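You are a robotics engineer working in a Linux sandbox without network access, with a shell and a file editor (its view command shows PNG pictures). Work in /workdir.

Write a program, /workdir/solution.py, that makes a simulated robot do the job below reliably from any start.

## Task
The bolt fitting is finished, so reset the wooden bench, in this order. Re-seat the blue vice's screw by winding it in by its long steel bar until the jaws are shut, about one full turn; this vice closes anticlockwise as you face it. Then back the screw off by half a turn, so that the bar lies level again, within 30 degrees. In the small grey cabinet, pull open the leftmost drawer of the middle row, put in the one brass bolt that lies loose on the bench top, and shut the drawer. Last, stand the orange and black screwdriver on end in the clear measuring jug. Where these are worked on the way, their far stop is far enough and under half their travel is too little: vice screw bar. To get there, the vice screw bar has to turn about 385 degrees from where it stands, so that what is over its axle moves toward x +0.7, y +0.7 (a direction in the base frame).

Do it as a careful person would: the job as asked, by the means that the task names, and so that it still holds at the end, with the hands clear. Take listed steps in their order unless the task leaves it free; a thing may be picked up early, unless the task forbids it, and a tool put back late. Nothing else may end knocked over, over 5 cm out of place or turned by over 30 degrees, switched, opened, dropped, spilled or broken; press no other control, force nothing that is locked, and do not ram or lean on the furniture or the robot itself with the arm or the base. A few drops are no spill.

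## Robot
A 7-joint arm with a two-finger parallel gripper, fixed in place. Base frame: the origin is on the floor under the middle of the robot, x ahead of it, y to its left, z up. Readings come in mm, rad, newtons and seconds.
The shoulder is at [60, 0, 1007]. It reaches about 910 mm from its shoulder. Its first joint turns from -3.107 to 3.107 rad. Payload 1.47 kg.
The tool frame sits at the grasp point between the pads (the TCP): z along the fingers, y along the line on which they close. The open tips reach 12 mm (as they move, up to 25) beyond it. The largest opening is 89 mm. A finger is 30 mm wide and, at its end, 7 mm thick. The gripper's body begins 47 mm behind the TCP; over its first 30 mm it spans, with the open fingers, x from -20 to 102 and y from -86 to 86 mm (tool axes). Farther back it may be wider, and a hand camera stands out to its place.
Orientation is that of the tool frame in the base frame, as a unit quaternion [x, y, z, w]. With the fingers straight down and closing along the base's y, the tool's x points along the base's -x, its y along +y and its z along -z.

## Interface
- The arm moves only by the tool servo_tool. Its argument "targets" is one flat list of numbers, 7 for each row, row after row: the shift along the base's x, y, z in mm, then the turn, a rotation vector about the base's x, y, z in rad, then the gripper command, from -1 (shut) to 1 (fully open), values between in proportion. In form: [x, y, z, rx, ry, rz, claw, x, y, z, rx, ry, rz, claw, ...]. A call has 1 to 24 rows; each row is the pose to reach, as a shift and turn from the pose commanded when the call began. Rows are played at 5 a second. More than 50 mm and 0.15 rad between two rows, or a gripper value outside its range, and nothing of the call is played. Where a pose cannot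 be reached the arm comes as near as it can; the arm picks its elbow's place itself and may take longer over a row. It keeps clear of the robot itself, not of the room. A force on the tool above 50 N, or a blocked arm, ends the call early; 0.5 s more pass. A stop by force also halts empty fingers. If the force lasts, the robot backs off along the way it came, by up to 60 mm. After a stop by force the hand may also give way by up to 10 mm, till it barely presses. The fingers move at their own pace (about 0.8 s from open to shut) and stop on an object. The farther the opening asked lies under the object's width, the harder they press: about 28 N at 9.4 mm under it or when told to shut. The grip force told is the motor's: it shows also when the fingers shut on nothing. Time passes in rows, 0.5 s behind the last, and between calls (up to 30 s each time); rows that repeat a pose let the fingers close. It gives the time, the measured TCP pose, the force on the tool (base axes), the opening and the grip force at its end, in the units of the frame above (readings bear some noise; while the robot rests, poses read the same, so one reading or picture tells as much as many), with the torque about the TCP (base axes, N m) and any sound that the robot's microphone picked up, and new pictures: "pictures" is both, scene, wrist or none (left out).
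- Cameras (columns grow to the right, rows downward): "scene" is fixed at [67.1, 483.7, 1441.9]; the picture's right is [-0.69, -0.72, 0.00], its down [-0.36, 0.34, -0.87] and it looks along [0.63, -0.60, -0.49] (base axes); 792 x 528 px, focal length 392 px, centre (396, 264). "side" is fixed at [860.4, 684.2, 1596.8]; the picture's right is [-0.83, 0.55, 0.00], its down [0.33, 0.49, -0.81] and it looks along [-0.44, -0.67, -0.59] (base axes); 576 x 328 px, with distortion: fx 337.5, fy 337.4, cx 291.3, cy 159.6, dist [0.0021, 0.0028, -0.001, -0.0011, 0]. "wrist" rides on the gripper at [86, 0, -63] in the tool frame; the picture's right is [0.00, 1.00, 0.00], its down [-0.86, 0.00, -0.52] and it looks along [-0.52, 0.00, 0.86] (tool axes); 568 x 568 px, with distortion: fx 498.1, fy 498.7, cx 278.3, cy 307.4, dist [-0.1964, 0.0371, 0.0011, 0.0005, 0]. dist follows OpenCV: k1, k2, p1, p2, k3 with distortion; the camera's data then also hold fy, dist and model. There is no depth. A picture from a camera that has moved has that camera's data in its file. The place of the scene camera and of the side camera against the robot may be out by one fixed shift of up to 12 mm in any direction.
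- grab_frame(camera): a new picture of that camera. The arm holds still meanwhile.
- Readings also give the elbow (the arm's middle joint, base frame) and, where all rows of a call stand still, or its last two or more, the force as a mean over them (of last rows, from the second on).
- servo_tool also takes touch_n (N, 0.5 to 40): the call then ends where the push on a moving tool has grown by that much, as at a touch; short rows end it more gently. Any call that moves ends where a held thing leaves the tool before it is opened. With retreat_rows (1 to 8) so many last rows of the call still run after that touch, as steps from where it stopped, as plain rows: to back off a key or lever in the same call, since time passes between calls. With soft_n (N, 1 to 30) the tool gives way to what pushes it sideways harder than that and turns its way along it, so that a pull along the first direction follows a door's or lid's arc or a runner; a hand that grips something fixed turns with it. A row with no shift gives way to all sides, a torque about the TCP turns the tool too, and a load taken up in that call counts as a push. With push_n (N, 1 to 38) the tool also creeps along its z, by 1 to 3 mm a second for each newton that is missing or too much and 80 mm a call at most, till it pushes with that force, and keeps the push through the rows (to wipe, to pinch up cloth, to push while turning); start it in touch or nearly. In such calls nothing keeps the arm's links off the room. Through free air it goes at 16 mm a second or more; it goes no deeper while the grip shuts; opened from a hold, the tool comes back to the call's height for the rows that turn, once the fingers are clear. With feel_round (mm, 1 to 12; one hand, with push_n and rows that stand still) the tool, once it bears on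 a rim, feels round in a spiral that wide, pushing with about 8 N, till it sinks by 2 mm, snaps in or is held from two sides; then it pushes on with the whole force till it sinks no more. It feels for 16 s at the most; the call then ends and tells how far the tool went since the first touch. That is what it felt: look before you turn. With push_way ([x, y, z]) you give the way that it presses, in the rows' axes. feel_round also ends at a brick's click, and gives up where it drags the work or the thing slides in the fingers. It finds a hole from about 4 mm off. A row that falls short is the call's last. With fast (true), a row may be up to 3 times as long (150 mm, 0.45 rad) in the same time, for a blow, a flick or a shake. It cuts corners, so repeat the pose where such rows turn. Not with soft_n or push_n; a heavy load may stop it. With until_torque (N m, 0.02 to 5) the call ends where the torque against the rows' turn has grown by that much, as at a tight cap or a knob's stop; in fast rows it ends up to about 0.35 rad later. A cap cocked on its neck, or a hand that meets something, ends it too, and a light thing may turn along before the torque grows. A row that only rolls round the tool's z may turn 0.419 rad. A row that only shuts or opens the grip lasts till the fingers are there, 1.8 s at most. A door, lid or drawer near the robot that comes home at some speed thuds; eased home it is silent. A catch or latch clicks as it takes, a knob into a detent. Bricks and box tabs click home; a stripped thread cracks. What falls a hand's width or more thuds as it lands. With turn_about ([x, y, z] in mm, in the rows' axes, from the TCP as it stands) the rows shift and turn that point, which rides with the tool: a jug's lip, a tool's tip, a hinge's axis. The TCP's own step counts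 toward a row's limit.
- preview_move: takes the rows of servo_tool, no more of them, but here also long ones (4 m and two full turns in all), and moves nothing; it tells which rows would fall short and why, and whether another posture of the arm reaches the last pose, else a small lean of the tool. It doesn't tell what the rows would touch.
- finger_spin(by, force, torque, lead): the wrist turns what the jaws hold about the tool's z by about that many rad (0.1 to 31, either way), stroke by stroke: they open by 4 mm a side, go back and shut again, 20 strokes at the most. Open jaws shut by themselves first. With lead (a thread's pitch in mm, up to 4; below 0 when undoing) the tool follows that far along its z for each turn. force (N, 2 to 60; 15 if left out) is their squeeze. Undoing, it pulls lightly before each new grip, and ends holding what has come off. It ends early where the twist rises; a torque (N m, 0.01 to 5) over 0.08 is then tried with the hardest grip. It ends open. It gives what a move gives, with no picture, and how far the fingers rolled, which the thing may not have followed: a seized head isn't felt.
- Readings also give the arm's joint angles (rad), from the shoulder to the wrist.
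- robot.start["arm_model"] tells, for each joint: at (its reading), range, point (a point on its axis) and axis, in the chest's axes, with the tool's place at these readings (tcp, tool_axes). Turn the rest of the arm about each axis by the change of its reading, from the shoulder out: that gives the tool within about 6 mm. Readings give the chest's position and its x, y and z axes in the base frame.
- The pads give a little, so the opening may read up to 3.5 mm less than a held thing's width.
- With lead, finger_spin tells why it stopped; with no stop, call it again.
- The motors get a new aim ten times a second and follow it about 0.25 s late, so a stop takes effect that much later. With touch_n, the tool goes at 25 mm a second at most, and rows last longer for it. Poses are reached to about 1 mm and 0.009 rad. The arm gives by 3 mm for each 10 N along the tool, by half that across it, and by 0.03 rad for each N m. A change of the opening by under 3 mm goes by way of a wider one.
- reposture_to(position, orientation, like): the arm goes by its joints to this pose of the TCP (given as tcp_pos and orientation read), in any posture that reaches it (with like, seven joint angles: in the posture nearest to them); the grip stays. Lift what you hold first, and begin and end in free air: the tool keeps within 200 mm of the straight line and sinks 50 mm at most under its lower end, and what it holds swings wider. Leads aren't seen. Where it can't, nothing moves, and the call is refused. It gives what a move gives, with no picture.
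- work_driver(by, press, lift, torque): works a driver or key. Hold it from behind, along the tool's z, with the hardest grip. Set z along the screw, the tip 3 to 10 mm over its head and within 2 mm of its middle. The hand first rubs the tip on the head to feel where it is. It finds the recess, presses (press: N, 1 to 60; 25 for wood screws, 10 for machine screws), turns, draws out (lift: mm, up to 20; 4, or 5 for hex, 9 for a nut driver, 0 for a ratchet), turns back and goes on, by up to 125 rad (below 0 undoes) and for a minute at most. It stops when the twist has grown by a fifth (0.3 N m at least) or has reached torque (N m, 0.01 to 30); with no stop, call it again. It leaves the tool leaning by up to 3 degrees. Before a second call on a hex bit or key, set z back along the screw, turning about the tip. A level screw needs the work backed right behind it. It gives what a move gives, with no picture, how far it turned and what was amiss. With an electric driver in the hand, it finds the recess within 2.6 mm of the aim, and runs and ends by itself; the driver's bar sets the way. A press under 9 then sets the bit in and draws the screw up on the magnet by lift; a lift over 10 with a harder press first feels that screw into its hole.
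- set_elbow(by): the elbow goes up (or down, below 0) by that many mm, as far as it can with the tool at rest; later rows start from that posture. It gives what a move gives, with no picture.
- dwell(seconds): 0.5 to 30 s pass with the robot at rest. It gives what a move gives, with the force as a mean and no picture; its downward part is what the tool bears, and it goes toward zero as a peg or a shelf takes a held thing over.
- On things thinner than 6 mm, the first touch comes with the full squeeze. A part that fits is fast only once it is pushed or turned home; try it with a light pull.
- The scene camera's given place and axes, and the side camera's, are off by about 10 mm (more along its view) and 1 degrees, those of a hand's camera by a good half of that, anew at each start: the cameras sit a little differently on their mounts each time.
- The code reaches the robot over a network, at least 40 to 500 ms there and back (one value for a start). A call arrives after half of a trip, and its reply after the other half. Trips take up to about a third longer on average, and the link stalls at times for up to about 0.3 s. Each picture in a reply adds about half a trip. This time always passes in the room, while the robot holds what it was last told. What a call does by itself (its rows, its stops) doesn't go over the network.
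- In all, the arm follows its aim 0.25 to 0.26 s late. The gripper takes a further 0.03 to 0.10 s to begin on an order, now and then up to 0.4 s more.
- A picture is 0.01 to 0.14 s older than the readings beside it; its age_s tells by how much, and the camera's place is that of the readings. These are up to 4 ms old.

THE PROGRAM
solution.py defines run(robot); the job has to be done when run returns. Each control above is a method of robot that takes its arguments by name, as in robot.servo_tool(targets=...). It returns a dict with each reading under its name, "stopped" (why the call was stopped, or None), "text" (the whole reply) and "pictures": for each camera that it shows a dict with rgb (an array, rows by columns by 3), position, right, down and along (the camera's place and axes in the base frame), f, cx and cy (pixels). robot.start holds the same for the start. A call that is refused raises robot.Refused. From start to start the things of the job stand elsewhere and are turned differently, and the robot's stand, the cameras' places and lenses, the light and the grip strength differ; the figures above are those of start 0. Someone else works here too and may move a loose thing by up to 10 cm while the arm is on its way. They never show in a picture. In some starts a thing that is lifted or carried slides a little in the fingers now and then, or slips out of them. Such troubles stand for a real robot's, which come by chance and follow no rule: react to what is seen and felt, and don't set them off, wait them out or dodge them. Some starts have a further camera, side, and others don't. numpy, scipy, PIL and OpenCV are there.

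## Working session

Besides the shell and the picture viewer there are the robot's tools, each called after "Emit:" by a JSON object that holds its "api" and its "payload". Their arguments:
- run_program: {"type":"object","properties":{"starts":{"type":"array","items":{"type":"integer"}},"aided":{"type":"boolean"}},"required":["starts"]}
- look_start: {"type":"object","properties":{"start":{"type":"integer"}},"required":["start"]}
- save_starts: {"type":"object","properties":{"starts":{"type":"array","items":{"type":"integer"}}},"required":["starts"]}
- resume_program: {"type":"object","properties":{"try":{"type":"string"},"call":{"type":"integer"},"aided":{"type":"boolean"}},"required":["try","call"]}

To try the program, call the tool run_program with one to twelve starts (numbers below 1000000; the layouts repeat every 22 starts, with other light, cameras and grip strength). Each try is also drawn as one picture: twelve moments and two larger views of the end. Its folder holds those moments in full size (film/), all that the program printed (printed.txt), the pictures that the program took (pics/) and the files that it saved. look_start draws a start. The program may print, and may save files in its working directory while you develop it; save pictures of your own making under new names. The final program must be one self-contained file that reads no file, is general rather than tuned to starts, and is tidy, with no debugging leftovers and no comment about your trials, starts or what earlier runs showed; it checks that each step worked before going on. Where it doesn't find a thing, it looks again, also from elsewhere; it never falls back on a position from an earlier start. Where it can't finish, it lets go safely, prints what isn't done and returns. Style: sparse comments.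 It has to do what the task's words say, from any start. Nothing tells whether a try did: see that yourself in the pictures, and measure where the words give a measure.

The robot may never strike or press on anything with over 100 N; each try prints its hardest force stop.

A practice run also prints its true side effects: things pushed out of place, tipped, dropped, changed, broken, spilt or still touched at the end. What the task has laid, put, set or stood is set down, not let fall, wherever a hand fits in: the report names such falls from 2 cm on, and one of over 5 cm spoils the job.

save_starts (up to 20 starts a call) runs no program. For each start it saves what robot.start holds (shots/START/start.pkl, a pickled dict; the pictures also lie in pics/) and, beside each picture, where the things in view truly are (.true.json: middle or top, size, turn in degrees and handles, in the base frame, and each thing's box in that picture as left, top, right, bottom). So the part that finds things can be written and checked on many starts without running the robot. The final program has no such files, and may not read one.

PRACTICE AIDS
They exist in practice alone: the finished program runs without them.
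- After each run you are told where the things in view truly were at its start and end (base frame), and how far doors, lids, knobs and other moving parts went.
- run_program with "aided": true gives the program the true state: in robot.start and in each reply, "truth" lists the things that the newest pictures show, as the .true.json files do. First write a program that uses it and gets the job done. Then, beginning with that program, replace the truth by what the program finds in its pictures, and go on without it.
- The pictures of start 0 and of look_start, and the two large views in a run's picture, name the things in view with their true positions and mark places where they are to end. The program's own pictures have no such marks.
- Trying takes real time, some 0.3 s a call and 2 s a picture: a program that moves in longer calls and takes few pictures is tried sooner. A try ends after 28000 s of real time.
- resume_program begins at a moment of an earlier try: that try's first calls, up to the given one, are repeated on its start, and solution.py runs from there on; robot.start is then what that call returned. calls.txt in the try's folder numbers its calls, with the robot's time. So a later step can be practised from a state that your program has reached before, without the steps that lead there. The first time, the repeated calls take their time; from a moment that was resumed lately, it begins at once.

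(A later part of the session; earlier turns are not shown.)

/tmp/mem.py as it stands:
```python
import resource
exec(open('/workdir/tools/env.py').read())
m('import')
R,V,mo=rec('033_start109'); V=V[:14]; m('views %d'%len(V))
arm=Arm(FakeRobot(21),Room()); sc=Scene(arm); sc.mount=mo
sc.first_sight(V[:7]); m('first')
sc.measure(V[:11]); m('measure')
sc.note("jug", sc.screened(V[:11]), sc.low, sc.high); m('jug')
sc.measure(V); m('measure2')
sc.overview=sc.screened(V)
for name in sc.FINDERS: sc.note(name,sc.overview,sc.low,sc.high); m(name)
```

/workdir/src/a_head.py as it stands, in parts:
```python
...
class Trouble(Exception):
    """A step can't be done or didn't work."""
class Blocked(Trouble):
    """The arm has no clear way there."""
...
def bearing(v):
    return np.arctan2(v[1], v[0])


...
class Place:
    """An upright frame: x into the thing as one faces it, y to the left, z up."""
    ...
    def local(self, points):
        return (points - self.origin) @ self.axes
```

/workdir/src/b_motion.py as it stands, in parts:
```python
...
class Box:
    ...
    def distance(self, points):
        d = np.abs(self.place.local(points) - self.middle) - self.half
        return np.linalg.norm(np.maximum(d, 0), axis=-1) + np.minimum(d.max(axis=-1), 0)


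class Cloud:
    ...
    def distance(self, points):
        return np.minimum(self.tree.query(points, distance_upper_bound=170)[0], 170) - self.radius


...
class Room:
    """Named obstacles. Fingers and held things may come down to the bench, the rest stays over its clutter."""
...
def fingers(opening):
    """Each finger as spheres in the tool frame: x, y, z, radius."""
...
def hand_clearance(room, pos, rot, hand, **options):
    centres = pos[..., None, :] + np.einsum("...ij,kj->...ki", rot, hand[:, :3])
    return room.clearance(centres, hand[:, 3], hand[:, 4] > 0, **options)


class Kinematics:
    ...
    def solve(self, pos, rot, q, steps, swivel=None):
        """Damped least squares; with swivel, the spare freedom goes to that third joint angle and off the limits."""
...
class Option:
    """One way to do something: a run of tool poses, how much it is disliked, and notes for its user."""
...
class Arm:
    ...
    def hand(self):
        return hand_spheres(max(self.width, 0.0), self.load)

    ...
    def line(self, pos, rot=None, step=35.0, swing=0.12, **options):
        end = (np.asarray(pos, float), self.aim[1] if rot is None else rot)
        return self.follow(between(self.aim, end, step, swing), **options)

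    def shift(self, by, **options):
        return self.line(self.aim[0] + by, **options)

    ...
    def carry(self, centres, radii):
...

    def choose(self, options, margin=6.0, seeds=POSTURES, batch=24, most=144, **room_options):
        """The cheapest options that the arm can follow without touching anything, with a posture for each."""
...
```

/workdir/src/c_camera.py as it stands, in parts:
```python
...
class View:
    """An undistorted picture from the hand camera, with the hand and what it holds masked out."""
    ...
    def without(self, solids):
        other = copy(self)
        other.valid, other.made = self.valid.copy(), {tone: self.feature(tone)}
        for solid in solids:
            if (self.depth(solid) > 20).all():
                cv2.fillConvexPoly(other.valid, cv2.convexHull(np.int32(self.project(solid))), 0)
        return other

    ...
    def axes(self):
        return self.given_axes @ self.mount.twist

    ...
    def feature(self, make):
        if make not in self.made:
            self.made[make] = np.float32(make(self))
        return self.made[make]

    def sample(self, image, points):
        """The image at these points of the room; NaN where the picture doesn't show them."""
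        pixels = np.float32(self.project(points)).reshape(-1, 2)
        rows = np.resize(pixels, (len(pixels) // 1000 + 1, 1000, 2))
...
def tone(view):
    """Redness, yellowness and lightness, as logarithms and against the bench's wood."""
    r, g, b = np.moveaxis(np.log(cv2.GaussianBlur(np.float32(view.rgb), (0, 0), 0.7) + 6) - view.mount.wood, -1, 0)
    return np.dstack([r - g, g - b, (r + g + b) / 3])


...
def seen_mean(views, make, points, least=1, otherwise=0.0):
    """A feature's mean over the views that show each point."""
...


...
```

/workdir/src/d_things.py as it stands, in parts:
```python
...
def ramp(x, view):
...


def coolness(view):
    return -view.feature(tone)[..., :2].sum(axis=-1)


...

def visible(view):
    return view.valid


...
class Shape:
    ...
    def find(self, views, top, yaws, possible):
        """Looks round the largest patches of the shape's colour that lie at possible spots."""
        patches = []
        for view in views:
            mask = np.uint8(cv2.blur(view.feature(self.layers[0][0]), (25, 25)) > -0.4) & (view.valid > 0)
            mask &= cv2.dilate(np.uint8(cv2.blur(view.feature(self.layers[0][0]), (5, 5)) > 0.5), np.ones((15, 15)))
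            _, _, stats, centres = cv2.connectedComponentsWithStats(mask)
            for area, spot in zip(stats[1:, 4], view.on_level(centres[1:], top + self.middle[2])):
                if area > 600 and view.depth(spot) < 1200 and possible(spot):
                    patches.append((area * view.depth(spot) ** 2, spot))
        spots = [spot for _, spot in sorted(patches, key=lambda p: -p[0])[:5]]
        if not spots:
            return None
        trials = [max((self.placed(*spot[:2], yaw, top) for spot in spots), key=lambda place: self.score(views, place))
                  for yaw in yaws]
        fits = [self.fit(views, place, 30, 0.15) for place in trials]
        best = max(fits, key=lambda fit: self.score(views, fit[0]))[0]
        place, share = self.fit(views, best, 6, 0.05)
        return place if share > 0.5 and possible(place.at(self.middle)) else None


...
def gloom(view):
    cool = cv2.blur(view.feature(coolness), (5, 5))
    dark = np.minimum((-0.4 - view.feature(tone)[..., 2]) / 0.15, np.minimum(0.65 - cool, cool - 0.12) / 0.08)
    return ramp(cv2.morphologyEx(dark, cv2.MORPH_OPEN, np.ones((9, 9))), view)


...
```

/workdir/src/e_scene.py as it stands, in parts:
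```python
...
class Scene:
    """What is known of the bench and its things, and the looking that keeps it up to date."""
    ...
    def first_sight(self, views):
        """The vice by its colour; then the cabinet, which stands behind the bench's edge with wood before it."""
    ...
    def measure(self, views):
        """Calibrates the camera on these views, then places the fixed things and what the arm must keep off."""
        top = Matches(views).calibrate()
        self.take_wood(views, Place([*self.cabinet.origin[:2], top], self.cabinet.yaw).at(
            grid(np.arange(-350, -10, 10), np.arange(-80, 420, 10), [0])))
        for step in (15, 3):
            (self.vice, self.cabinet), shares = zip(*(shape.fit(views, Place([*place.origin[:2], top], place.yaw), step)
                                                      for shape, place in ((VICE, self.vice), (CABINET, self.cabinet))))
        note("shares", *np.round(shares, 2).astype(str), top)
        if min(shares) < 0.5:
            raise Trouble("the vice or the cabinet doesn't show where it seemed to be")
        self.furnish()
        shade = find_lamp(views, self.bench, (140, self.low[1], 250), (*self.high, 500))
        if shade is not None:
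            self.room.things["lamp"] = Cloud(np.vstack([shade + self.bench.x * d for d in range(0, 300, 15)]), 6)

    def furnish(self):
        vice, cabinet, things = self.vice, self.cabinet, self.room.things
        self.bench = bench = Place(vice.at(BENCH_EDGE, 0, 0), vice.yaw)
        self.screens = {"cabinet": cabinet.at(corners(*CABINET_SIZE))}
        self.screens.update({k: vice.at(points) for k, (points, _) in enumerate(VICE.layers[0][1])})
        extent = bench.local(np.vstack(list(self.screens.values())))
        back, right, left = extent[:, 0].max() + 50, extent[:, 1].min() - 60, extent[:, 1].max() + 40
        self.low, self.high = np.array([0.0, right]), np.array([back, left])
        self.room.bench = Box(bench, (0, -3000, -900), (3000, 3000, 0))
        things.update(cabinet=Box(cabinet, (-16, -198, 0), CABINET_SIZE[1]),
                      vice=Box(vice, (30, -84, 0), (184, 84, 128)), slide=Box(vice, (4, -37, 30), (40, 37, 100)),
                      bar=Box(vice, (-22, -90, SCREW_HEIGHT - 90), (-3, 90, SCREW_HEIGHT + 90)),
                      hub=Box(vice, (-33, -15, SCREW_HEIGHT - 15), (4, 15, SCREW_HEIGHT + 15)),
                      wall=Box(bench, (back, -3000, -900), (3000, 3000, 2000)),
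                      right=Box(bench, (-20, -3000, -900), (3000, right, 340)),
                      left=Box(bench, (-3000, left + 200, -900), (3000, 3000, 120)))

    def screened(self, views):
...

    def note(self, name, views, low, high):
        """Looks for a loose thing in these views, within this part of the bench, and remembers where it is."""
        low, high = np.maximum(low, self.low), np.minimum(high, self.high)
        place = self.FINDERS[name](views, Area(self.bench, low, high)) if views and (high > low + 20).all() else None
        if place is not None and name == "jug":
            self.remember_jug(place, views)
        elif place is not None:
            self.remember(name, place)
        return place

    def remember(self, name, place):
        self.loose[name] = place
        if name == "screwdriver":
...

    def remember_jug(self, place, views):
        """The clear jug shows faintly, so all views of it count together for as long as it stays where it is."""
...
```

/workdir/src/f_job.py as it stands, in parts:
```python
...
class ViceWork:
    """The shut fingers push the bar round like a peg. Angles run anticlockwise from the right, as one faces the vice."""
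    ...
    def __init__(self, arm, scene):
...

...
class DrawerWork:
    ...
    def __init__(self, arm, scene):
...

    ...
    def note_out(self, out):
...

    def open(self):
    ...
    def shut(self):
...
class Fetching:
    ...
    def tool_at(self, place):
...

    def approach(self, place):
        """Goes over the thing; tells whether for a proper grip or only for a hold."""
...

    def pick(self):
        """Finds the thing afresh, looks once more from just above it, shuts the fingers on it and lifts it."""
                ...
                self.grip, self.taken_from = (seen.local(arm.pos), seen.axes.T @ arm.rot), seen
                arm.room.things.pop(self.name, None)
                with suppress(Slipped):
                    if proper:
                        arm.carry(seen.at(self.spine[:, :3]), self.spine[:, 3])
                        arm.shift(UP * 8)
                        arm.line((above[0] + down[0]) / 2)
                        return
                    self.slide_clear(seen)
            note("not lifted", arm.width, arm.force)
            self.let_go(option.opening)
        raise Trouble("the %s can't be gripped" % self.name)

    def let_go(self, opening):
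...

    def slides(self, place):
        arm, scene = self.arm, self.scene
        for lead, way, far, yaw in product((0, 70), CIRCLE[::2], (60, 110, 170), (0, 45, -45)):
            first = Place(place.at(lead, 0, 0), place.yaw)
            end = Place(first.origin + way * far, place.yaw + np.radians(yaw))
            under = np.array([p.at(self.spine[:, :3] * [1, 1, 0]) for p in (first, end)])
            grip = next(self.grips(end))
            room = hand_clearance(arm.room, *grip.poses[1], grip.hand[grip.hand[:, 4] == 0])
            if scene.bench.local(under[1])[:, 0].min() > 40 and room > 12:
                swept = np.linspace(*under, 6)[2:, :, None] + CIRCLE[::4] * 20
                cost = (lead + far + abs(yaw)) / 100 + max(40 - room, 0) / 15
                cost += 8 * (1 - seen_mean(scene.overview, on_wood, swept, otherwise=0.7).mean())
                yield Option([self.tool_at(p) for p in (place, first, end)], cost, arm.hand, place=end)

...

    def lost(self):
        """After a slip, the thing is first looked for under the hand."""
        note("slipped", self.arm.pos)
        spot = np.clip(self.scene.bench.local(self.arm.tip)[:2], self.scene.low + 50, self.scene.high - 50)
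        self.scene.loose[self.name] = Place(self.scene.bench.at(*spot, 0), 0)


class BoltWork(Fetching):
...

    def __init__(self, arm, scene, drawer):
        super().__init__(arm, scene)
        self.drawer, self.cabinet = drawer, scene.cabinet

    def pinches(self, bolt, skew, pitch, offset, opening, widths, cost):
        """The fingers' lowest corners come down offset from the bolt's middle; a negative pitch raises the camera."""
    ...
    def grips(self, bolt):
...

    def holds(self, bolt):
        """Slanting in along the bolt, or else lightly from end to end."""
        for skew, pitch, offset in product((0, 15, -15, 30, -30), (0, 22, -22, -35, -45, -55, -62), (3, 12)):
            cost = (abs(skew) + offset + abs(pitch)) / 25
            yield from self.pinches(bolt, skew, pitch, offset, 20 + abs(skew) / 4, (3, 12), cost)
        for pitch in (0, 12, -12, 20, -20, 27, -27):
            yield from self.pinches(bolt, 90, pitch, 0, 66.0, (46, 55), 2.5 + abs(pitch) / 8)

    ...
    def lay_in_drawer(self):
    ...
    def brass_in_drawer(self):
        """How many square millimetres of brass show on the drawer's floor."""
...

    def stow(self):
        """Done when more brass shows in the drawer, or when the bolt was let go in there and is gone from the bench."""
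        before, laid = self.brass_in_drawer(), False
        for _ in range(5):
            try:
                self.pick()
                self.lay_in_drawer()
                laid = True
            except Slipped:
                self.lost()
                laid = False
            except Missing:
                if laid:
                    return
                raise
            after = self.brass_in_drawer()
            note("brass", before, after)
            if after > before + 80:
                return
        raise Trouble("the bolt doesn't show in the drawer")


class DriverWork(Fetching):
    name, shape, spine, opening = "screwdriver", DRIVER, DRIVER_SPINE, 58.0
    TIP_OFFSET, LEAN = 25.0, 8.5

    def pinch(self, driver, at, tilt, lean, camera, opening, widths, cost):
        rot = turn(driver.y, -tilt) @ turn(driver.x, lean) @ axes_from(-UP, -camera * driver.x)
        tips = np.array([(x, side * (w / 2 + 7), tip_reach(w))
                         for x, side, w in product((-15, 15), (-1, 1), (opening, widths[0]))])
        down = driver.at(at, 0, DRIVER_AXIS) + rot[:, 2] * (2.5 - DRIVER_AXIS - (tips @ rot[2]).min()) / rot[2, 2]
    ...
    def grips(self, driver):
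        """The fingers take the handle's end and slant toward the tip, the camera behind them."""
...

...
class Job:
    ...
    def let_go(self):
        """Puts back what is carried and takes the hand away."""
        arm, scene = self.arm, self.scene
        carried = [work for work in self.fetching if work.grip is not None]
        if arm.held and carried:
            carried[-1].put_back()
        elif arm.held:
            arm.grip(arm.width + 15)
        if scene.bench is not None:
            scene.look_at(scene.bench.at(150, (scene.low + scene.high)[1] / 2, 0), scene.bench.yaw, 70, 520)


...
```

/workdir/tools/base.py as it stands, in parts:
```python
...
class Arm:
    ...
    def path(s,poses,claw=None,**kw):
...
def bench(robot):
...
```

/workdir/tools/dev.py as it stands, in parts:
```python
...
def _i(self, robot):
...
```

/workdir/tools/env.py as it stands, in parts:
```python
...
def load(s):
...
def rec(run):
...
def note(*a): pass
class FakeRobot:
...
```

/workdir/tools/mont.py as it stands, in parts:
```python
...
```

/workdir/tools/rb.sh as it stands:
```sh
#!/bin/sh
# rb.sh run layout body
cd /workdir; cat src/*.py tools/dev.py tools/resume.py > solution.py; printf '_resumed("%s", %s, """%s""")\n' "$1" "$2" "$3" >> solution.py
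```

View /workdir/view/a.png

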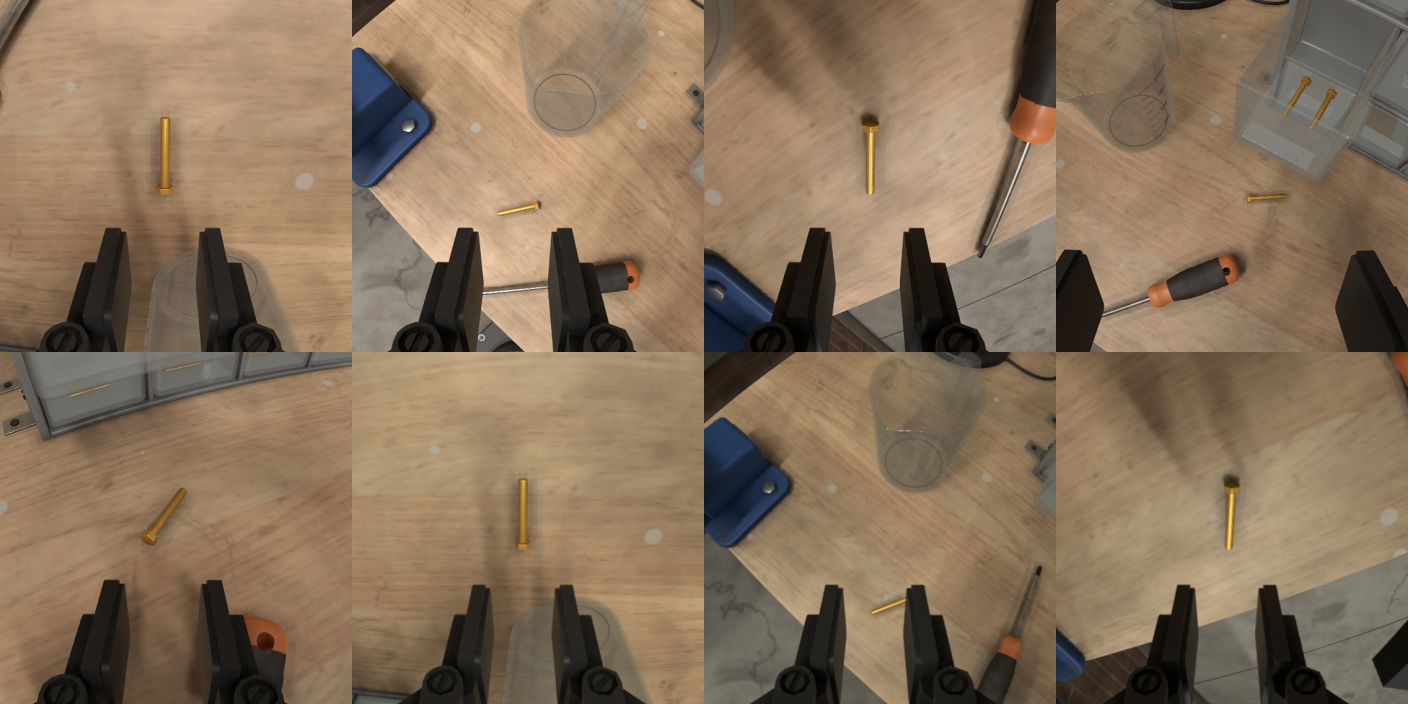

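```bash
cd /workdir && cat > solution.py <<'E'
def run(robot):
    P=lambda t,s: print(t,{k:s[k] for k in ('clock','tcp_pos','width','gripper_force','ft_force','stopped')})
    P('start',robot.start)
    robot.grab_frame(camera='wrist')
    P('8',robot.servo_tool(targets=[0,0,8,0,0,0,-1]))
    robot.grab_frame(camera='wrist')
    P('45',robot.servo_tool(targets=[0,0,18,0,0,0,-1,0,0,37,0,0,0,-1]))
    robot.grab_frame(camera='wrist')
    for k in range(4):
        r=robot.servo_tool(targets=[0,0,20,0,0,0,-1,0,0,40,0,0,0,-1,0,0,20,0,0,0,-1,0,0,0,0,0,0,-1]); P('m',r)
    print(r['text'])
E
```

```text
(no output)
```

Emit:
{"api": "resume_program", "payload": {"try": "035_start225", "call": 108}}

```text
start 225: the program ran to its end; ended at 298 s after 9 calls; force stops 0; side effects: none; picture: runs/036_start225/film.png
truly, at the start (base frame, mm): vice screw bar middle [602.0, 303.0, 886.0], turned to 385.0 degrees (shut 0.0, open 200.0); middle left small parts cabinet drawer middle [706.0, -331.0, 977.0], slid to 0.0 (shut 0.0, open 125.0); brass bolt middle [597.0, -3.0, 844.0], turned -45.0 degrees; middle left small parts cabinet drawer inside top [707.0, -332.0, 949.0], turned -135.0 degrees; cross screwdriver middle [483.0, -40.0, 855.0], turned 96.0 degrees; measuring jug middle [725.0, -74.0, 912.0], turned -45.0 degrees
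truly, at the end (base frame, mm): vice screw bar middle [604.0, 301.0, 886.0], turned to 181.0 degrees (shut 0.0, open 200.0); middle left small parts cabinet drawer middle [620.0, -244.0, 977.0], slid to 122.1 (shut 0.0, open 125.0); brass bolt middle [598.0, 2.0, 844.0], turned -46.0 degrees; middle left small parts cabinet drawer inside top [621.0, -245.0, 949.0], turned -135.0 degrees; cross screwdriver middle [483.0, -40.0, 855.0], turned 96.0 degrees; measuring jug middle [725.0, -74.0, 912.0], turned -45.0 degrees; left finishing bench drawer middle [651.0, -109.0, 701.0], slid to 0.0 (shut 0.0, open 425.0); vice jaw middle [657.0, 248.0, 910.0], slid to 3.0 (shut 0.0, open 80.0); bottom left small parts cabinet drawer middle [706.0, -331.0, 880.0], slid to 0.0 (shut 0.0, open 125.0); blank brass plaque middle [707.0, -332.0, 853.0], turned -45.0 degrees; top left small parts cabinet drawer middle [706.0, -331.0, 1074.0], slid to 0.0 (shut 0.0, open 125.0); desk lamp middle [918.0, -126.0, 1068.0], turned -135.0 degrees; bottom second small parts cabinet drawer middle [638.0, -399.0, 880.0], slid to 0.0 (shut 0.0, open 125.0); blank brass plaque middle [639.0, -400.0, 853.0], turned -45.0 degrees; middle second small parts cabinet drawer middle [638.0, -399.0, 977.0], slid to 0.0 (shut 0.0, open 125.0); blank brass plaque middle [387.0, -359.0, 841.0], turned -37.0 degrees
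truly, parts that move: vice screw bar turns from 0 (shut) to 200 (open) degrees: 385 at the start, -0 to 385 on the way, 181 at the end; middle left small parts cabinet drawer slides from 0 (shut) to 125 (open) mm: 0 at the start, 0 to 122.1 on the way, 122.1 at the end; top second small parts cabinet drawer slides from 0 (shut) to 125 (open) mm: 0 at the start, 0 to 0 on the way, 0 at the end; top third small parts cabinet drawer slides from 0 (shut) to 125 (open) mm: 0 at the start, 0 to 0 on the way, 0 at the end; top left small parts cabinet drawer slides from 0 (shut) to 125 (open) mm: 0 at the start, 0 to 0 on the way, 0 at the end; top right small parts cabinet drawer slides from 0 (shut) to 125 (open) mm: 0 at the start, 0 to 0 on the way, 0 at the end; calico polishing mop turns from 0 (shut) to 360 (open) degrees: 0 at the start, 0 to 0 on the way, 0 at the end; middle right small parts cabinet drawer slides from 0 (shut) to 125 (open) mm: 0 at the start, 0 to 0 on the way, 0 at the end
start {'clock': 290.4, 'tcp_pos': [598.1, 0.3, 865.6], 'width': 5.9, 'gripper_force': 27.1, 'ft_force': [0.2, -0.1, -0.6], 'stopped': None}
8 {'clock': 291.4, 'tcp_pos': [597.7, -0.3, 873.6], 'width': 5.9, 'gripper_force': 26.6, 'ft_force': [0.6, 0.2, -0.5], 'stopped': None}
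45 {'clock': 292.7, 'tcp_pos': [597.6, 0.8, 911.7], 'width': 0.0, 'gripper_force': 21.0, 'ft_force': [0.6, 0.1, -0.1], 'stopped': None}
m {'clock': 293.7, 'tcp_pos': [598.4, 0.3, 913.4], 'width': 0.0, 'gripper_force': 23.0, 'ft_force': [0.3, -0.1, 0.1], 'stopped': 'stopped in row 1: the held thing left the tool; the commanded pose is now the measured one'}
m {'clock': 295.1, 'tcp_pos': [597.7, 1.1, 911.0], 'width': 0.0, 'gripper_force': 22.9, 'ft_force': [0.1, 0.3, 0.2], 'stopped': None}
m {'clock': 296.5, 'tcp_pos': [596.9, 1.1, 912.9], 'width': 0.0, 'gripper_force': 22.7, 'ft_force': [0.8, 0.6, 0.0], 'stopped': None}
m {'clock': 298.0, 'tcp_pos': [597.1, 2.4, 911.5], 'width': 0.0, 'gripper_force': 23.0, 'ft_force': [0.3, -0.3, 0.9], 'stopped': None}
clock: 298.0
tcp_pos: [597.1, 2.4, 911.5]
orientation: [0.381, 0.925, 0.0, 0.001]
ft_force: [0.3, -0.3, 0.9]
torque: [0.01, 0.0, -0.01]
width: 0.0
gripper_force: 23.0
joint angles: [-0.04, 0.272, 0.049, 1.861, -0.016, 1.007, -2.344]
elbow: [191.4, -4.7, 1274.0]
joints allow a turn about the tool's z of: [5.585, -0.698]
chest position: [0.1, -0.1, 1007.1]
chest axes: [[1.0, 0.0, 0.0], [0.0, 1.0, 0.0], [0.0, 0.0, 1.0]]
```

```bash
cd /workdir && cat > solution.py <<'E'
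def run(robot):
    P=lambda t,s: print(t,[s[k] for k in ('clock','width','gripper_force')],s['tcp_pos'][2],(s['stopped'] or '')[:40])
    for k in range(14):
        r=robot.servo_tool(targets=[0,0,5,0,0,0,-1],pictures='wrist'); P(k,r)
        if r['width']<1: break
E
```

```text
(no output)
```

Emit:
{"api": "resume_program", "payload": {"try": "035_start225", "call": 108}}

```text
start 225: the program ran to its end; ended at 294 s after 4 calls; force stops 0; side effects: none; picture: runs/037_start225/film.png
truly, at the start (base frame, mm): vice screw bar middle [602.0, 303.0, 886.0], turned to 385.0 degrees (shut 0.0, open 200.0); middle left small parts cabinet drawer middle [706.0, -331.0, 977.0], slid to 0.0 (shut 0.0, open 125.0); brass bolt middle [597.0, -3.0, 844.0], turned -45.0 degrees; middle left small parts cabinet drawer inside top [707.0, -332.0, 949.0], turned -135.0 degrees; cross screwdriver middle [483.0, -40.0, 855.0], turned 96.0 degrees; measuring jug middle [725.0, -74.0, 912.0], turned -45.0 degrees
truly, at the end (base frame, mm): vice screw bar middle [604.0, 301.0, 886.0], turned to 181.0 degrees (shut 0.0, open 200.0); middle left small parts cabinet drawer middle [620.0, -244.0, 977.0], slid to 122.1 (shut 0.0, open 125.0); brass bolt middle [596.0, -2.0, 844.0], turned -41.0 degrees; middle left small parts cabinet drawer inside top [621.0, -245.0, 949.0], turned -135.0 degrees; cross screwdriver middle [483.0, -40.0, 855.0], turned 96.0 degrees; measuring jug middle [725.0, -74.0, 912.0], turned -45.0 degrees; left finishing bench drawer middle [651.0, -109.0, 701.0], slid to 0.0 (shut 0.0, open 425.0); vice jaw middle [657.0, 248.0, 910.0], slid to 3.0 (shut 0.0, open 80.0); bottom left small parts cabinet drawer middle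 [706.0, -331.0, 880.0], slid to 0.0 (shut 0.0, open 125.0); blank brass plaque middle [707.0, -332.0, 853.0], turned -45.0 degrees; desk lamp middle [918.0, -126.0, 1068.0], turned -135.0 degrees; top left small parts cabinet drawer middle [706.0, -331.0, 1074.0], slid to 0.0 (shut 0.0, open 125.0); bottom second small parts cabinet drawer middle [638.0, -399.0, 880.0], slid to 0.0 (shut 0.0, open 125.0); blank brass plaque middle [639.0, -400.0, 853.0], turned -45.0 degrees; middle second small parts cabinet drawer middle [638.0, -399.0, 977.0], slid to 0.0 (shut 0.0, open 125.0); blank brass plaque middle [387.0, -359.0, 841.0], turned -37.0 degrees
truly, parts that move: vice screw bar turns from 0 (shut) to 200 (open) degrees: 385 at the start, 181 to 385 on the way, 181 at the end; middle left small parts cabinet drawer slides from 0 (shut) to 125 (open) mm: 0 at the start, 0 to 122.1 on the way, 122.1 at the end; left finishing bench drawer slides from 0 (shut) to 425 (open) mm: 0 at the start, 0 to 0 on the way, 0 at the end; vice jaw slides from 0 (shut) to 80 (open) mm: 3 at the start, 3 to 3 on the way, 3 at the end; bottom left small parts cabinet drawer slides from 0 (shut) to 125 (open) mm: 0 at the start, 0 to 0 on the way, 0 at the end; bottom second small parts cabinet drawer slides from 0 (shut) to 125 (open) mm: 0 at the start, 0 to 0 on the way, 0 at the end; top left small parts cabinet drawer slides from 0 (shut) to 125 (open) mm: 0 at the start, 0 to 0 on the way, 0 at the end; middle second small parts cabinet drawer slides from 0 (shut) to 125 (open) mm: 0 at the start, 0 to 0 on the way, 0 at the end
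0 [291.2, 5.9, 27.3] 870.9 
1 [292.1, 5.9, 27.3] 876.2 
2 [293.1, 4.4, 1.4] 881.4 
3 [294.2, 0.0, 23.2] 885.2 stopped in row 1: the held thing left th
```

```bash
cd /workdir && grep -nE "feature\((tone|coolness)\)|\.made" src/*.py | cut -c1-170; python3 - <<'E'
def rep(p,a,b,n=1):
    s=open(p).read(); assert s.count(a)==n,(p,a,s.count(a)); open(p,'w').write(s.replace(a,b))
D='src/d_things.py'; s=open(D).read()
old=s[s.index('def coolness(view):'):s.index('def visible(view):')]
new='''def shades(view):
    """Coolness and lightness."""
    red, yellow, light = np.moveaxis(tone(view), -1, 0)
    return -red - yellow, light


def blue(view):
    return ramp((shades(view)[0] - 0.75) / 0.15, view)


def slate(view):
    cool, light = shades(view)
    return ramp(np.minimum(np.minimum(cool - 0.3, 0.62 - cool) / 0.05, (light + 0.8) / 0.1), view)


def grey(view):
    cool = shades(view)[0]
    return ramp(np.minimum(cool - 0.06, 0.75 - cool) / 0.1, view)


def brass(view):
    red, yellow, _ = np.moveaxis(tone(view), -1, 0)
    return ramp((yellow - 0.8 * np.maximum(red, 0) - 0.14) / 0.12, view)


def orange(view):
    red, yellow, light = np.moveaxis(tone(view), -1, 0)
    return ramp(np.minimum(np.minimum(red - 0.13, yellow + 0.02) / 0.08, (light + 0.9) / 0.15), view)


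def black(view):
    cool, light = shades(view)
    return ramp(np.minimum((-0.35 - light) / 0.2, (cool - 0.1) / 0.08), view)


def steel(view):
    """Thin things that are darker and greyer than what is round them."""
    cool, light = shades(view)
    mark = cool - 0.5 * light
    return ramp((mark - cv2.GaussianBlur(mark, (0, 0), 8) - 0.03) / 0.08, view)


def on_wood(view):
    cool, light = shades(view)
    cool = cv2.blur(cool, (3, 3))
    return view.valid * cv2.erode(np.uint8((cool < 0.25) & (cool > -0.13) & (light > -0.75)), np.ones((5, 5)))


def haze(view):
    """Wood seen through clear plastic is a little greyer than the wood round it."""
    cool, wood = np.minimum(shades(view)[0], 0.13), view.feature(on_wood)
    around = cv2.GaussianBlur(cool * wood, (0, 0), 14) / (cv2.GaussianBlur(wood, (0, 0), 14) + 1e-3)
    return np.clip((cool - 0.7 * around - 0.012) / 0.025, -1, 1) * wood


'''
rep(D,old,new)
rep(D,'''    cool = cv2.blur(view.feature(coolness), (5, 5))
    dark = np.minimum((-0.4 - view.feature(tone)[..., 2]) / 0.15, np.minimum(0.65 - cool, cool - 0.12) / 0.08)
''','''    cool, light = shades(view)
    cool = cv2.blur(cool, (5, 5))
    dark = np.minimum((-0.4 - light) / 0.15, np.minimum(0.65 - cool, cool - 0.12) / 0.08)
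''')
C='src/c_camera.py'
rep(C,"other.valid, other.made = self.valid.copy(), {tone: self.feature(tone)}","other.valid, other.made = self.valid.copy(), {}")
rep(C,'''        if make not in self.made:
            self.made[make] = np.float32(make(self))
        return self.made[make]
''','''        if make not in self.made:
            self.made[make] = np.float32(make(self))
        return self.made[make]

    def forget(self):
        self.made = {make: made for make, made in self.made.items() if make is keypoints}
''')
rep(C,"    r, g, b = np.moveaxis(np.log(cv2.GaussianBlur(np.float32(view.rgb), (0, 0), 0.7) + 6) - view.mount.wood, -1, 0)\n",
"    logs = np.log(cv2.GaussianBlur(np.float32(view.rgb), (0, 0), 0.7) + 6) - np.float32(view.mount.wood)\n    r, g, b = np.moveaxis(logs, -1, 0)\n")
S='src/e_scene.py'
rep(S,'''        for view in views:
            view.made = {keypoints: view.feature(keypoints)}
''','''        for view in views:
            view.forget()
''')
rep(S,'''            self.room.things["lamp"] = Cloud(np.vstack([shade + self.bench.x * d for d in range(0, 300, 15)]), 6)
''','''            self.room.things["lamp"] = Cloud(np.vstack([shade + self.bench.x * d for d in range(0, 300, 15)]), 6)
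        for view in views:
            view.forget()
''')
rep(S,'''            self.remember(name, place)
        return place
''','''            self.remember(name, place)
        for view in views + self.jug_views:
            view.forget()
        return place
''')
E
python3 /tmp/mem.py
```

```text
src/c_camera.py:33:        self.made = {}
src/c_camera.py:37:        other.valid, other.made = self.valid.copy(), {tone: self.feature(tone)}
src/c_camera.py:67:        if make not in self.made:
src/c_camera.py:68:            self.made[make] = np.float32(make(self))
src/c_camera.py:69:        return self.made[make]
src/d_things.py:10:    return -view.feature(tone)[..., :2].sum(axis=-1)
src/d_things.py:14:    return ramp((view.feature(coolness) - 0.75) / 0.15, view)
src/d_things.py:18:    cool, light = view.feature(coolness), view.feature(tone)[..., 2]
src/d_things.py:23:    cool = view.feature(coolness)
src/d_things.py:28:    red, yellow = view.feature(tone)[..., 0], view.feature(tone)[..., 1]
src/d_things.py:33:    red, yellow, light = np.moveaxis(view.feature(tone), -1, 0)
src/d_things.py:38:    return ramp(np.minimum((-0.35 - view.feature(tone)[..., 2]) / 0.2, (view.feature(coolness) - 0.1) / 0.08), view)
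src/d_things.py:43:    mark = view.feature(coolness) - 0.5 * view.feature(tone)[..., 2]
src/d_things.py:48:    cool, light = cv2.blur(view.feature(coolness), (3, 3)), view.feature(tone)[..., 2]
src/d_things.py:54:    cool, wood = np.minimum(view.feature(coolness), 0.13), view.feature(on_wood)
src/d_things.py:151:            t = [view.sample(view.feature(tone), line + across * d) * [3, 3, 1] for d in (-7, -2.5, 2.5, 7)]
src/d_things.py:272:    cool = cv2.blur(view.feature(coolness), (5, 5))
src/d_things.py:273:    dark = np.minimum((-0.4 - view.feature(tone)[..., 2]) / 0.15, np.minimum(0.65 - cool, cool - 0.12) / 0.08)
src/e_scene.py:53:            view.made = {keypoints: view.feature(keypoints)}
import 98 98
views 14 187 182
first 262 227
measure 304 203
jug 304 204
measure2 317 205
bolt 317 205
screwdriver 317 223
jug 319 223
```

```bash
cd /workdir && cat > tools/resume.py <<'E'

def _views_of(run_dir, mount, n=14):
    import glob, json, os
    f = '/workdir/runs/%s/rec.pkl' % run_dir; V = []
    if os.path.exists(f):
        for p, pos, rot, parts in pickle.load(open(f, 'rb'))['log'][:n]:
            p['rgb'] = cv2.imdecode(p['rgb'], 1); V.append(View(p, mount, pos, rot, parts))
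        return V
    for f in sorted(glob.glob('/workdir/runs/%s/pics/*_wrist.png' % run_dir))[1:n + 1]:
        p = json.load(open(f[:-3] + 'json')); p['rgb'] = cv2.imread(f)[..., ::-1]
        rot = np.column_stack([p[k] for k in ('right', 'down', 'along')]) @ CAMERA_AXES.T
        V.append(View(p, mount, p['position'] - rot @ CAMERA_AT, rot, fingers(88.5)))
    return V

def _rebuild(sc, run_dir):
    import os
    V = _views_of(run_dir, sc.mount); f = '/workdir/view/scene_%s.pkl' % run_dir
    if os.path.exists(f):
        m, vice, cab, lamp, loose = pickle.load(open(f, 'rb')); sc.mount.__dict__.update(m)
        sc.vice, sc.cabinet = Place(*vice), Place(*cab); sc.furnish()
        if lamp is not None: sc.room.things['lamp'] = Cloud(lamp, 6)
        sc.overview = sc.screened(V)
        for k, v in loose.items():
            if k == 'jug': sc.remember_jug(Place(*v), sc.overview)
            else: sc.remember(k, Place(*v))
        return V
    sc.first_sight(V[:7]); sc.measure(V[:11]); sc.measure(V); sc.overview = sc.screened(V)
    for name in sc.FINDERS: sc.note(name, sc.overview, sc.low, sc.high)
    P = lambda p: (p.origin, p.yaw); lamp = sc.room.things.get('lamp')
    pickle.dump((sc.mount.__dict__, P(sc.vice), P(sc.cabinet), lamp and lamp.tree.data, {k: P(v) for k, v in sc.loose.items()}), open(f, 'wb'))
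    return V

def _resumed(run_dir, layout, body):
    def _init2(self, robot):
        base = pickle.load(open('/workdir/shots/%d/start.pkl' % layout, 'rb'))
        for k in ('arm_model',):
            if k not in robot.start: robot.start[k] = base[k]
        _i(self, robot)
    def work(self):
        arm, scene = self.arm, self.scene
        _rebuild(scene, run_dir)
        vice, drawer = ViceWork(arm, scene), DrawerWork(arm, scene)
        bolt, driver = self.fetching = BoltWork(arm, scene, drawer), DriverWork(arm, scene)
        exec(body, dict(globals(), **locals()))
    Job.__init__, Job.work = _init2, work
E
cat >> tools/env.py <<'E'
exec(open('/workdir/tools/resume.py').read())
def scene2(run,layout):
    arm=Arm(FakeRobot(layout),Room()); sc=Scene(arm); V=_rebuild(sc,run)
    arm.q=np.array([bearing(sc.bench.at(140,-200,0)),0,0,1.8,0,1,0.])
    return arm,sc,V
E
cat > /tmp/t31.py <<'E'
exec(open('/workdir/tools/env.py').read())
for run,l in (('035_start225',5),('035_start223',3)):
    arm,sc,V=scene2(run,l); print(run,sc.vice.origin,sc.cabinet.origin,{k:(sc.cabinet.local(v.origin),round(np.degrees(v.yaw-sc.cabinet.yaw))) for k,v in sc.loose.items()}, sc.cabinet.local(sc.bench.at(*sc.low,0)), sc.cabinet.local(sc.bench.at(*sc.high,0)))
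E
python3 /tmp/t31.py; sh tools/rb.sh 035_start225 5 "drawer.home=2.0; drawer.note_out(122); arm.opening=89; scene.loose['bolt']=Place(scene.cabinet.at(-150,150,0),0); bolt.pick()"
```

```text
035_start225 [613.04 293.47 841.04] [ 550.86 -381.02  841.04] {'bolt': (array([-234.35,  300.93,    0.  ]), 0), 'screwdriver': (array([-290.3 ,  193.84,    0.  ]), 141), 'jug': (array([-110.6 ,  340.77,    0.  ]), 362)} [-372.68 -259.57    0.  ] [204.25 644.76   0.  ]
035_start223 [649.53 256.87 841.2 ] [ 587.85 -417.19  841.2 ] {'bolt': (array([-233.89,  300.48,    0.  ]), 0), 'screwdriver': (array([-216.54,   96.58,    0.  ]), 12), 'jug': (array([-109.56,  339.67,    0.  ]), 362)} [-373.74 -258.05    0.  ] [205.54 643.31   0.  ]
```

Emit:
{"api": "resume_program", "payload": {"try": "035_start225", "call": 138}}

```text
start 225: the program ran to its end; ended at 367 s after 15 calls; force stops 0; side effects: bolt is still touched; picture: runs/038_start225/film.png
truly, at the start (base frame, mm): vice screw bar middle [602.0, 303.0, 886.0], turned to 385.0 degrees (shut 0.0, open 200.0); middle left small parts cabinet drawer middle [706.0, -331.0, 977.0], slid to 0.0 (shut 0.0, open 125.0); brass bolt middle [597.0, -3.0, 844.0], turned -45.0 degrees; middle left small parts cabinet drawer inside top [707.0, -332.0, 949.0], turned -135.0 degrees; cross screwdriver middle [483.0, -40.0, 855.0], turned 96.0 degrees; measuring jug middle [725.0, -74.0, 912.0], turned -45.0 degrees
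truly, at the end (base frame, mm): vice screw bar middle [604.0, 301.0, 886.0], turned to 181.0 degrees (shut 0.0, open 200.0); middle left small parts cabinet drawer middle [620.0, -244.0, 977.0], slid to 122.1 (shut 0.0, open 125.0); brass bolt middle [591.0, 6.0, 890.0], turned -41.0 degrees; middle left small parts cabinet drawer inside top [621.0, -245.0, 949.0], turned -135.0 degrees; cross screwdriver middle [483.0, -40.0, 855.0], turned 96.0 degrees; measuring jug middle [725.0, -74.0, 912.0], turned -45.0 degrees; left finishing bench drawer middle [651.0, -109.0, 701.0], slid to 0.0 (shut 0.0, open 425.0); vice jaw middle [657.0, 248.0, 910.0], slid to 3.0 (shut 0.0, open 80.0); bottom left small parts cabinet drawer middle [706.0, -331.0, 880.0], slid to 0.0 (shut 0.0, open 125.0); blank brass plaque middle [707.0, -332.0, 853.0], turned -45.0 degrees; top left small parts cabinet drawer middle [706.0, -331.0, 1074.0], slid to 0.0 (shut 0.0, open 125.0); desk lamp middle [918.0, -126.0, 1068.0], turned -135.0 degrees; bottom second small parts cabinet drawer middle [638.0, -399.0, 880.0], slid to 0.0 (shut 0.0, open 125.0); middle second small parts cabinet drawer middle [638.0, -399.0, 977.0], slid to 0.0 (shut 0.0, open 125.0); blank brass plaque middle [639.0, -400.0, 853.0], turned -45.0 degrees; blank brass plaque middle [387.0, -359.0, 841.0], turned -37.0 degrees
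truly, parts that move: vice screw bar turns from 0 (shut) to 200 (open) degrees: 385 at the start, 181 to 385 on the way, 181 at the end; middle left small parts cabinet drawer slides from 0 (shut) to 125 (open) mm: 0 at the start, 0 to 122.1 on the way, 122.1 at the end; left finishing bench drawer slides from 0 (shut) to 425 (open) mm: 0 at the start, 0 to 0 on the way, 0 at the end; vice jaw slides from 0 (shut) to 80 (open) mm: 3 at the start, 3 to 3 on the way, 3 at the end; bottom left small parts cabinet drawer slides from 0 (shut) to 125 (open) mm: 0 at the start, 0 to 0 on the way, 0 at the end; bottom second small parts cabinet drawer slides from 0 (shut) to 125 (open) mm: 0 at the start, 0 to 0 on the way, 0 at the end; top left small parts cabinet drawer slides from 0 (shut) to 125 (open) mm: 0 at the start, 0 to 0 on the way, 0 at the end; middle second small parts cabinet drawer slides from 0 (shut) to 125 (open) mm: 0 at the start, 0 to 0 on the way, 0 at the end
Done: the bench is reset.
```

```bash
cd /workdir && cat > /tmp/t32.py <<'E'
exec(open('/workdir/tools/env.py').read())
def reach(self,options,what,margin=6.0,**k):
    f=self.choose(list(options),margin,**k)
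    if not f: raise Blocked(what)
    self.q=f[0].q
    return f[0]
Arm.reach=reach
Arm.grip=lambda s,o: None
def attempt(W,P,depth=0):
    arm,sc=W.arm,W.scene; arm.load=()
    try: o,proper=W.approach(P)
    except Blocked: return 'X'
    if proper: return 'P'
    if depth>1: return 'L'
    arm.pos,arm.rot=o.poses[1]; arm.width=6 if o.widths[0]<20 else 49; W.grip=P.local(arm.pos),P.axes.T@arm.rot
    arm.q=arm.kin.solve(arm.pos[None],arm.rot[None],o.q[None],10)[0][0]
    things=dict(arm.room.things); arm.room.things.pop(W.name,None)
    centres=P.at(W.spine[:,:3]); free=np.min([t.distance(centres) for t in arm.room.things.values()],axis=0); arm.carry(centres,np.minimum(W.spine[:,3],free-4))
    f=arm.choose(W.slides(P),margin=0.5,seeds=(),clutter=12); arm.room.things=things
    if not f: return 'H'
    return 's'+attempt(W,f[0].place,depth+1)
if __name__=='__main__':
    arm,sc,V=scene2(sys.argv[1],int(sys.argv[2])); D=DrawerWork(arm,sc); W=BoltWork(arm,sc,D); rng=np.random.default_rng(1); q0=arm.q; cab=sc.cabinet
    for k in range(int(sys.argv[3])):
        x,y,yaw=rng.uniform(-330,-5),rng.uniform(40,430),rng.uniform(-90,90)
        P=Place(cab.at(x,y,0),cab.yaw+np.radians(yaw)); c=P.at(W.spine[:,:3])
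        D.note_out(0)
        if min(t.distance(c).min() for n,t in arm.room.things.items() if n!='cabinet')<4 or cab.local(c)[:,0].max()>-4 and y<200: continue
        D.note_out(121); arm.q=q0; a=attempt(W,P); b=''
        if a[-1]!='P': D.note_out(0); arm.q=q0; b=attempt(W,P)
        if a!='P': print('%d %d %d: %s %s'%(x,y,yaw,a,b),'  sd %d jug %d'%(arm.room.things['screwdriver'].distance(c).min(),arm.room.things['jug'].distance(c).min()) if (a+b)[-1]!='P' else '',flush=True)
        else: print('P',end=' ')
E
time python3 /tmp/t32.py 035_start225 5 110
```

```text
-163 410 -64: X X   sd 155 jug 18
-60 199 8: X P 
P -222 347 -35: sP  
P P -17 322 7: X X   sd 155 jug 26
P -162 85 22: sP  
-77 279 75: X sP 
P -137 141 61: sP  
-164 239 45: sP  
P -74 114 54: sP  
P -50 381 -5: X X   sd 155 jug 9
P P -39 204 16: X sP 
P P -59 64 58: sP  
-105 109 -18: X P 
P P -48 286 55: X sP 
P P -103 90 -22: X P 
-193 299 -7: sP  
P P -14 342 52: X X   sd 155 jug 35
-83 272 75: X sP 
-105 235 -76: X P 
-171 123 -66: sP  
-80 244 -63: X sP 
-54 88 42: sP  
-56 192 85: X sP 
P P P -169 418 -38: X X   sd 155 jug 28
-86 212 -52: X P 
-35 46 -35: sP  
-212 336 -85: sP  
P P -203 348 18: sP  
P -305 415 7: sP  
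-78 246 20: sP  
P -144 101 81: sP  
-279 239 -64: sP  
-96 147 -65: X P 
P -155 215 82: sP  
-19 350 30: X X   sd 155 jug 23
-55 406 -85: X X   sd 155 jug 22
-135 141 -42: H P 
P -190 307 -61: ssP  
P -259 201 -6: X X   sd 5 jug 141
-42 163 -86: X X   sd 155 jug 120
-61 64 -73: X sP 
-16 333 -29: X X   sd 155 jug 26
-45 203 -75: X X   sd 155 jug 82
-28 282 -68: X X   sd 155 jug 34
P -120 409 -27: X X   sd 155 jug 10
-84 65 -60: sP  
P P -15 218 60: X X   sd 155 jug 97
-128 137 -18: H P 
-22 293 15: X X   sd 155 jug 37
P P P 
real	0m45.912s
user	0m45.786s
sys	0m0.404s
```

```bash
cd /workdir && cp -r src /tmp/src_035 && python3 - <<'E'
def rep(p,a,b,n=1):
    s=open(p).read(); assert s.count(a)==n,(p,a,s.count(a)); open(p,'w').write(s.replace(a,b))
def span(p,a,b):
    s=open(p).read(); i=s.index(a); return s[i:s.index(b,i)]
F='src/f_job.py'
rep('src/e_scene.py','''things.update(cabinet=Box(cabinet, (-16, -198, 0), CABINET_SIZE[1]),
''','''things.update(cabinet=Box(cabinet, (-2, -198, 0), CABINET_SIZE[1]),
                      tabs=Box(cabinet, (-16, -198, 35), CABINET_SIZE[1]),
''')
rep(F,'''                    self.slide_clear(seen)
            note("not lifted", arm.width, arm.force)
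            self.let_go(option.opening)
        raise Trouble("the %s can't be gripped" % self.name)
''','''                    if not self.slide_clear(seen):
                        self.let_go(option.opening)
                        raise Blocked("the %s is hemmed in" % self.name)
            note("not lifted", arm.width, arm.force)
            self.let_go(option.opening)
        raise Blocked("the %s can't be gripped" % self.name)
''')
rep(F,span(F,'    def slides(self, place):','    def lost(self):'),'''    def roominess(self, place):
        """The gap round the hand's body for a proper grip on the thing at this place."""
        if self.scene.bench.local(place.at(self.spine[:, :3]))[:, 0].min() < 40:
            return 0.0
        grip = next(self.grips(place))
        return hand_clearance(self.arm.room, *grip.poses[1], grip.hand[grip.hand[:, 4] == 0])

    def clutter(self, *places):
        """The share of the bench under the thing at these places that didn't look bare."""
        under = np.array([place.at(self.spine[:, :3] * [1, 1, 0]) for place in places])
        return 1 - seen_mean(self.scene.overview, on_wood, under[..., None, :] + CIRCLE[::4] * 20, otherwise=0.7).mean()

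    def slides(self, place):
        for lead, way, far, yaw in product((0, 70), CIRCLE[::2], (60, 110, 170), (0, 45, -45)):
            first = Place(place.at(lead, 0, 0), place.yaw)
            *passed, end = (Place(first.origin + way * far * k, place.yaw + np.radians(yaw) * k) for k in (0.4, 0.7, 1))
            room = self.roominess(end)
            if room > 12:
                cost = (lead + far + abs(yaw)) / 100 + max(40 - room, 0) / 15 + 8 * self.clutter(*passed, end)
                yield Option([self.tool_at(p) for p in (place, first, end)], cost, self.arm.hand, place=end)

    def slide_clear(self, place):
        arm, centres = self.arm, place.at(self.spine[:, :3])
        free = np.min([thing.distance(centres) for thing in arm.room.things.values()], axis=0)
        arm.carry(centres, np.minimum(self.spine[:, 3], free - 4))
        for option in arm.choose(self.slides(place), margin=0.5, seeds=(), clutter=12)[:1]:
            note("slide", option.cost, option.gap, option.place.origin - place.origin)
            for pos, rot in option.poses:
                if not arm.line(pos + UP, rot, step=12, swing=0.06, touch_n=6):
                    break
            shortfall = arm.pos + UP * (option.poses[-1][0][2] - arm.pos[2]) - option.poses[-1][0]
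            self.scene.remember(self.name, Place(option.place.origin + shortfall, option.place.yaw))
            return True
        return False

    def set_down(self, places, **room_options):
        """Lays what is held at the best of these places, each given with its cost."""
        arm, options = self.arm, []
        for place, cost in places:
            pos, rot = self.tool_at(place)
            options.append(Option([(pos - rot[:, 2] * 60, rot), (pos + UP * 8, rot)], cost, arm.hand, place=place))
        option = arm.reach(options, "a place for the " + self.name, **room_options)
        if arm.line(*option.poses[1], touch_n=4):
            arm.shift(-UP * 11, step=3, touch_n=3)
        self.let_go(arm.width + 15)
        self.scene.remember(self.name, option.place)

    def put_back(self):
        if np.linalg.norm(self.arm.pos - self.tool_at(self.taken_from)[0]) > 5:
            self.set_down([(self.taken_from, 0)], margin=0)
        else:
            self.let_go(self.arm.width + 15)

    def move_aside(self, *keep_off):
        """Takes the thing to a bare part of the bench, away from these obstacles."""
        def places():
            for way, far, yaw in product(CIRCLE[::2], (100, 160, 220, 290), (0, 45, -45, 90, -90)):
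                place = Place(self.taken_from.origin + way * far, self.taken_from.yaw + np.radians(yaw))
                if self.roominess(place) > 20 and min(t.distance(place.at(self.spine[:, :3])).min() for t in keep_off) > 70:
                    yield place, (far + abs(yaw)) / 150 + 10 * self.clutter(place)

        try:
            self.pick()
            self.set_down(places(), margin=8, extra=keep_off)
        except Slipped:
            self.lost()

''')
rep(F,'''    def __init__(self, arm, scene, drawer):
        super().__init__(arm, scene)
        self.drawer, self.cabinet = drawer, scene.cabinet
''','''    def __init__(self, arm, scene, drawer, driver):
        super().__init__(arm, scene)
        self.drawer, self.driver, self.cabinet = drawer, driver, scene.cabinet
''')
rep(F,span(F,'        for skew, pitch, offset in product((0, 15, -15, 30, -30)','        for pitch in (0, 12, -12'),'''        for skew, pitch, offset in product((0, 15, -15, 30, -30, 48, -48), (0, 22, -22, -35, -45, -55, -62), (3, 12)):
            if abs(skew) <= 30 or pitch < -30:
                cost = (abs(skew) + offset + abs(pitch)) / 25
                yield from self.pinches(bolt, skew, pitch, offset, 20 + abs(skew) / 3.5, (3, 12), cost)
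''')
rep(F,span(F,'    def stow(self):','class DriverWork'),'''    def make_room(self):
        """Parts the bolt from the screwdriver or, with the drawer shut meanwhile, gets it out from under that."""
        bolt, driver = self.scene.loose.get("bolt"), self.arm.room.things.get("screwdriver")
        drawer = Box(self.cabinet, (-self.drawer.out - 16, DRAWER_Y - 46, 0), (0, DRAWER_Y + 46, DRAWER_TOP))
        note("make room", bolt and self.cabinet.local(bolt.origin))
        if bolt and driver and driver.distance(bolt.origin) < 35:
            with suppress(Blocked):
                return self.driver.move_aside(drawer, Cloud(bolt.at(self.spine[:, :3]), 20))
        if self.arm.held:
            self.driver.put_back()
        self.drawer.shut()
        self.move_aside(drawer)
        self.drawer.open()

    def stow(self):
        """Done when more brass shows in the drawer, or when the bolt was let go in there and is gone from the bench."""
        before, laid, rescues = self.brass_in_drawer(), False, 0
        for _ in range(8):
            try:
                self.pick()
                self.lay_in_drawer()
                laid = True
            except Slipped:
                self.lost()
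                laid = False
            except (Missing, Blocked) as error:
                if laid and isinstance(error, Missing):
                    return
                if self.arm.held or rescues == 3:
                    raise
                self.make_room()
                laid, rescues = False, rescues + 1
                continue
            after = self.brass_in_drawer()
            note("brass", before, after)
            if after > before + 80:
                return
        raise Trouble("the bolt doesn't show in the drawer")


''')
rep(F,'''        vice, drawer = ViceWork(arm, scene), DrawerWork(arm, scene)
        bolt, driver = self.fetching = BoltWork(arm, scene, drawer), DriverWork(arm, scene)
''','''        vice, drawer, driver = ViceWork(arm, scene), DrawerWork(arm, scene), DriverWork(arm, scene)
        bolt = BoltWork(arm, scene, drawer, driver)
        self.fetching = [bolt, driver]
''')
rep(F,'''        carried = [work for work in self.fetching if work.grip is not None]
        if arm.held and carried:
            carried[-1].put_back()
''','''        carried = [work for work in self.fetching if work.grip is not None and len(arm.load) == len(work.spine)]
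        if arm.held and carried:
            carried[0].put_back()
''')
rep('tools/resume.py','''        vice, drawer = ViceWork(arm, scene), DrawerWork(arm, scene)
        bolt, driver = self.fetching = BoltWork(arm, scene, drawer), DriverWork(arm, scene)
''','''        vice, drawer, driver = ViceWork(arm, scene), DrawerWork(arm, scene), DriverWork(arm, scene)
        bolt = BoltWork(arm, scene, drawer, driver); self.fetching = [bolt, driver]
''')
E
sed -i 's/W=BoltWork(arm,sc,D)/W=BoltWork(arm,sc,D,None)/' /tmp/t32.py; time python3 /tmp/t32.py 035_start225 5 110 | grep -vE ": sP  $|X P $|X sP $" | tr -d 'P' | tr -s ' '
```

```text
-163 410 -64: X X sd 155 jug 18
 -17 322 7: X X sd 155 jug 26
 -50 381 -5: X X sd 155 jug 9
 -14 342 52: X X sd 155 jug 35
 -169 418 -38: X X sd 155 jug 28
-86 212 -52: H 
-19 350 30: X X sd 155 jug 23
-55 406 -85: X X sd 155 jug 22
-135 141 -42: H 
 -190 307 -61: ss 
 -259 201 -6: X X sd 5 jug 141
-16 333 -29: X X sd 155 jug 26
-28 282 -68: X X sd 155 jug 34
 -120 409 -27: X X sd 155 jug 10
-128 137 -18: H 
-22 293 15: X X sd 155 jug 37
 
real	0m48.685s
user	0m48.664s
sys	0m0.311s
```

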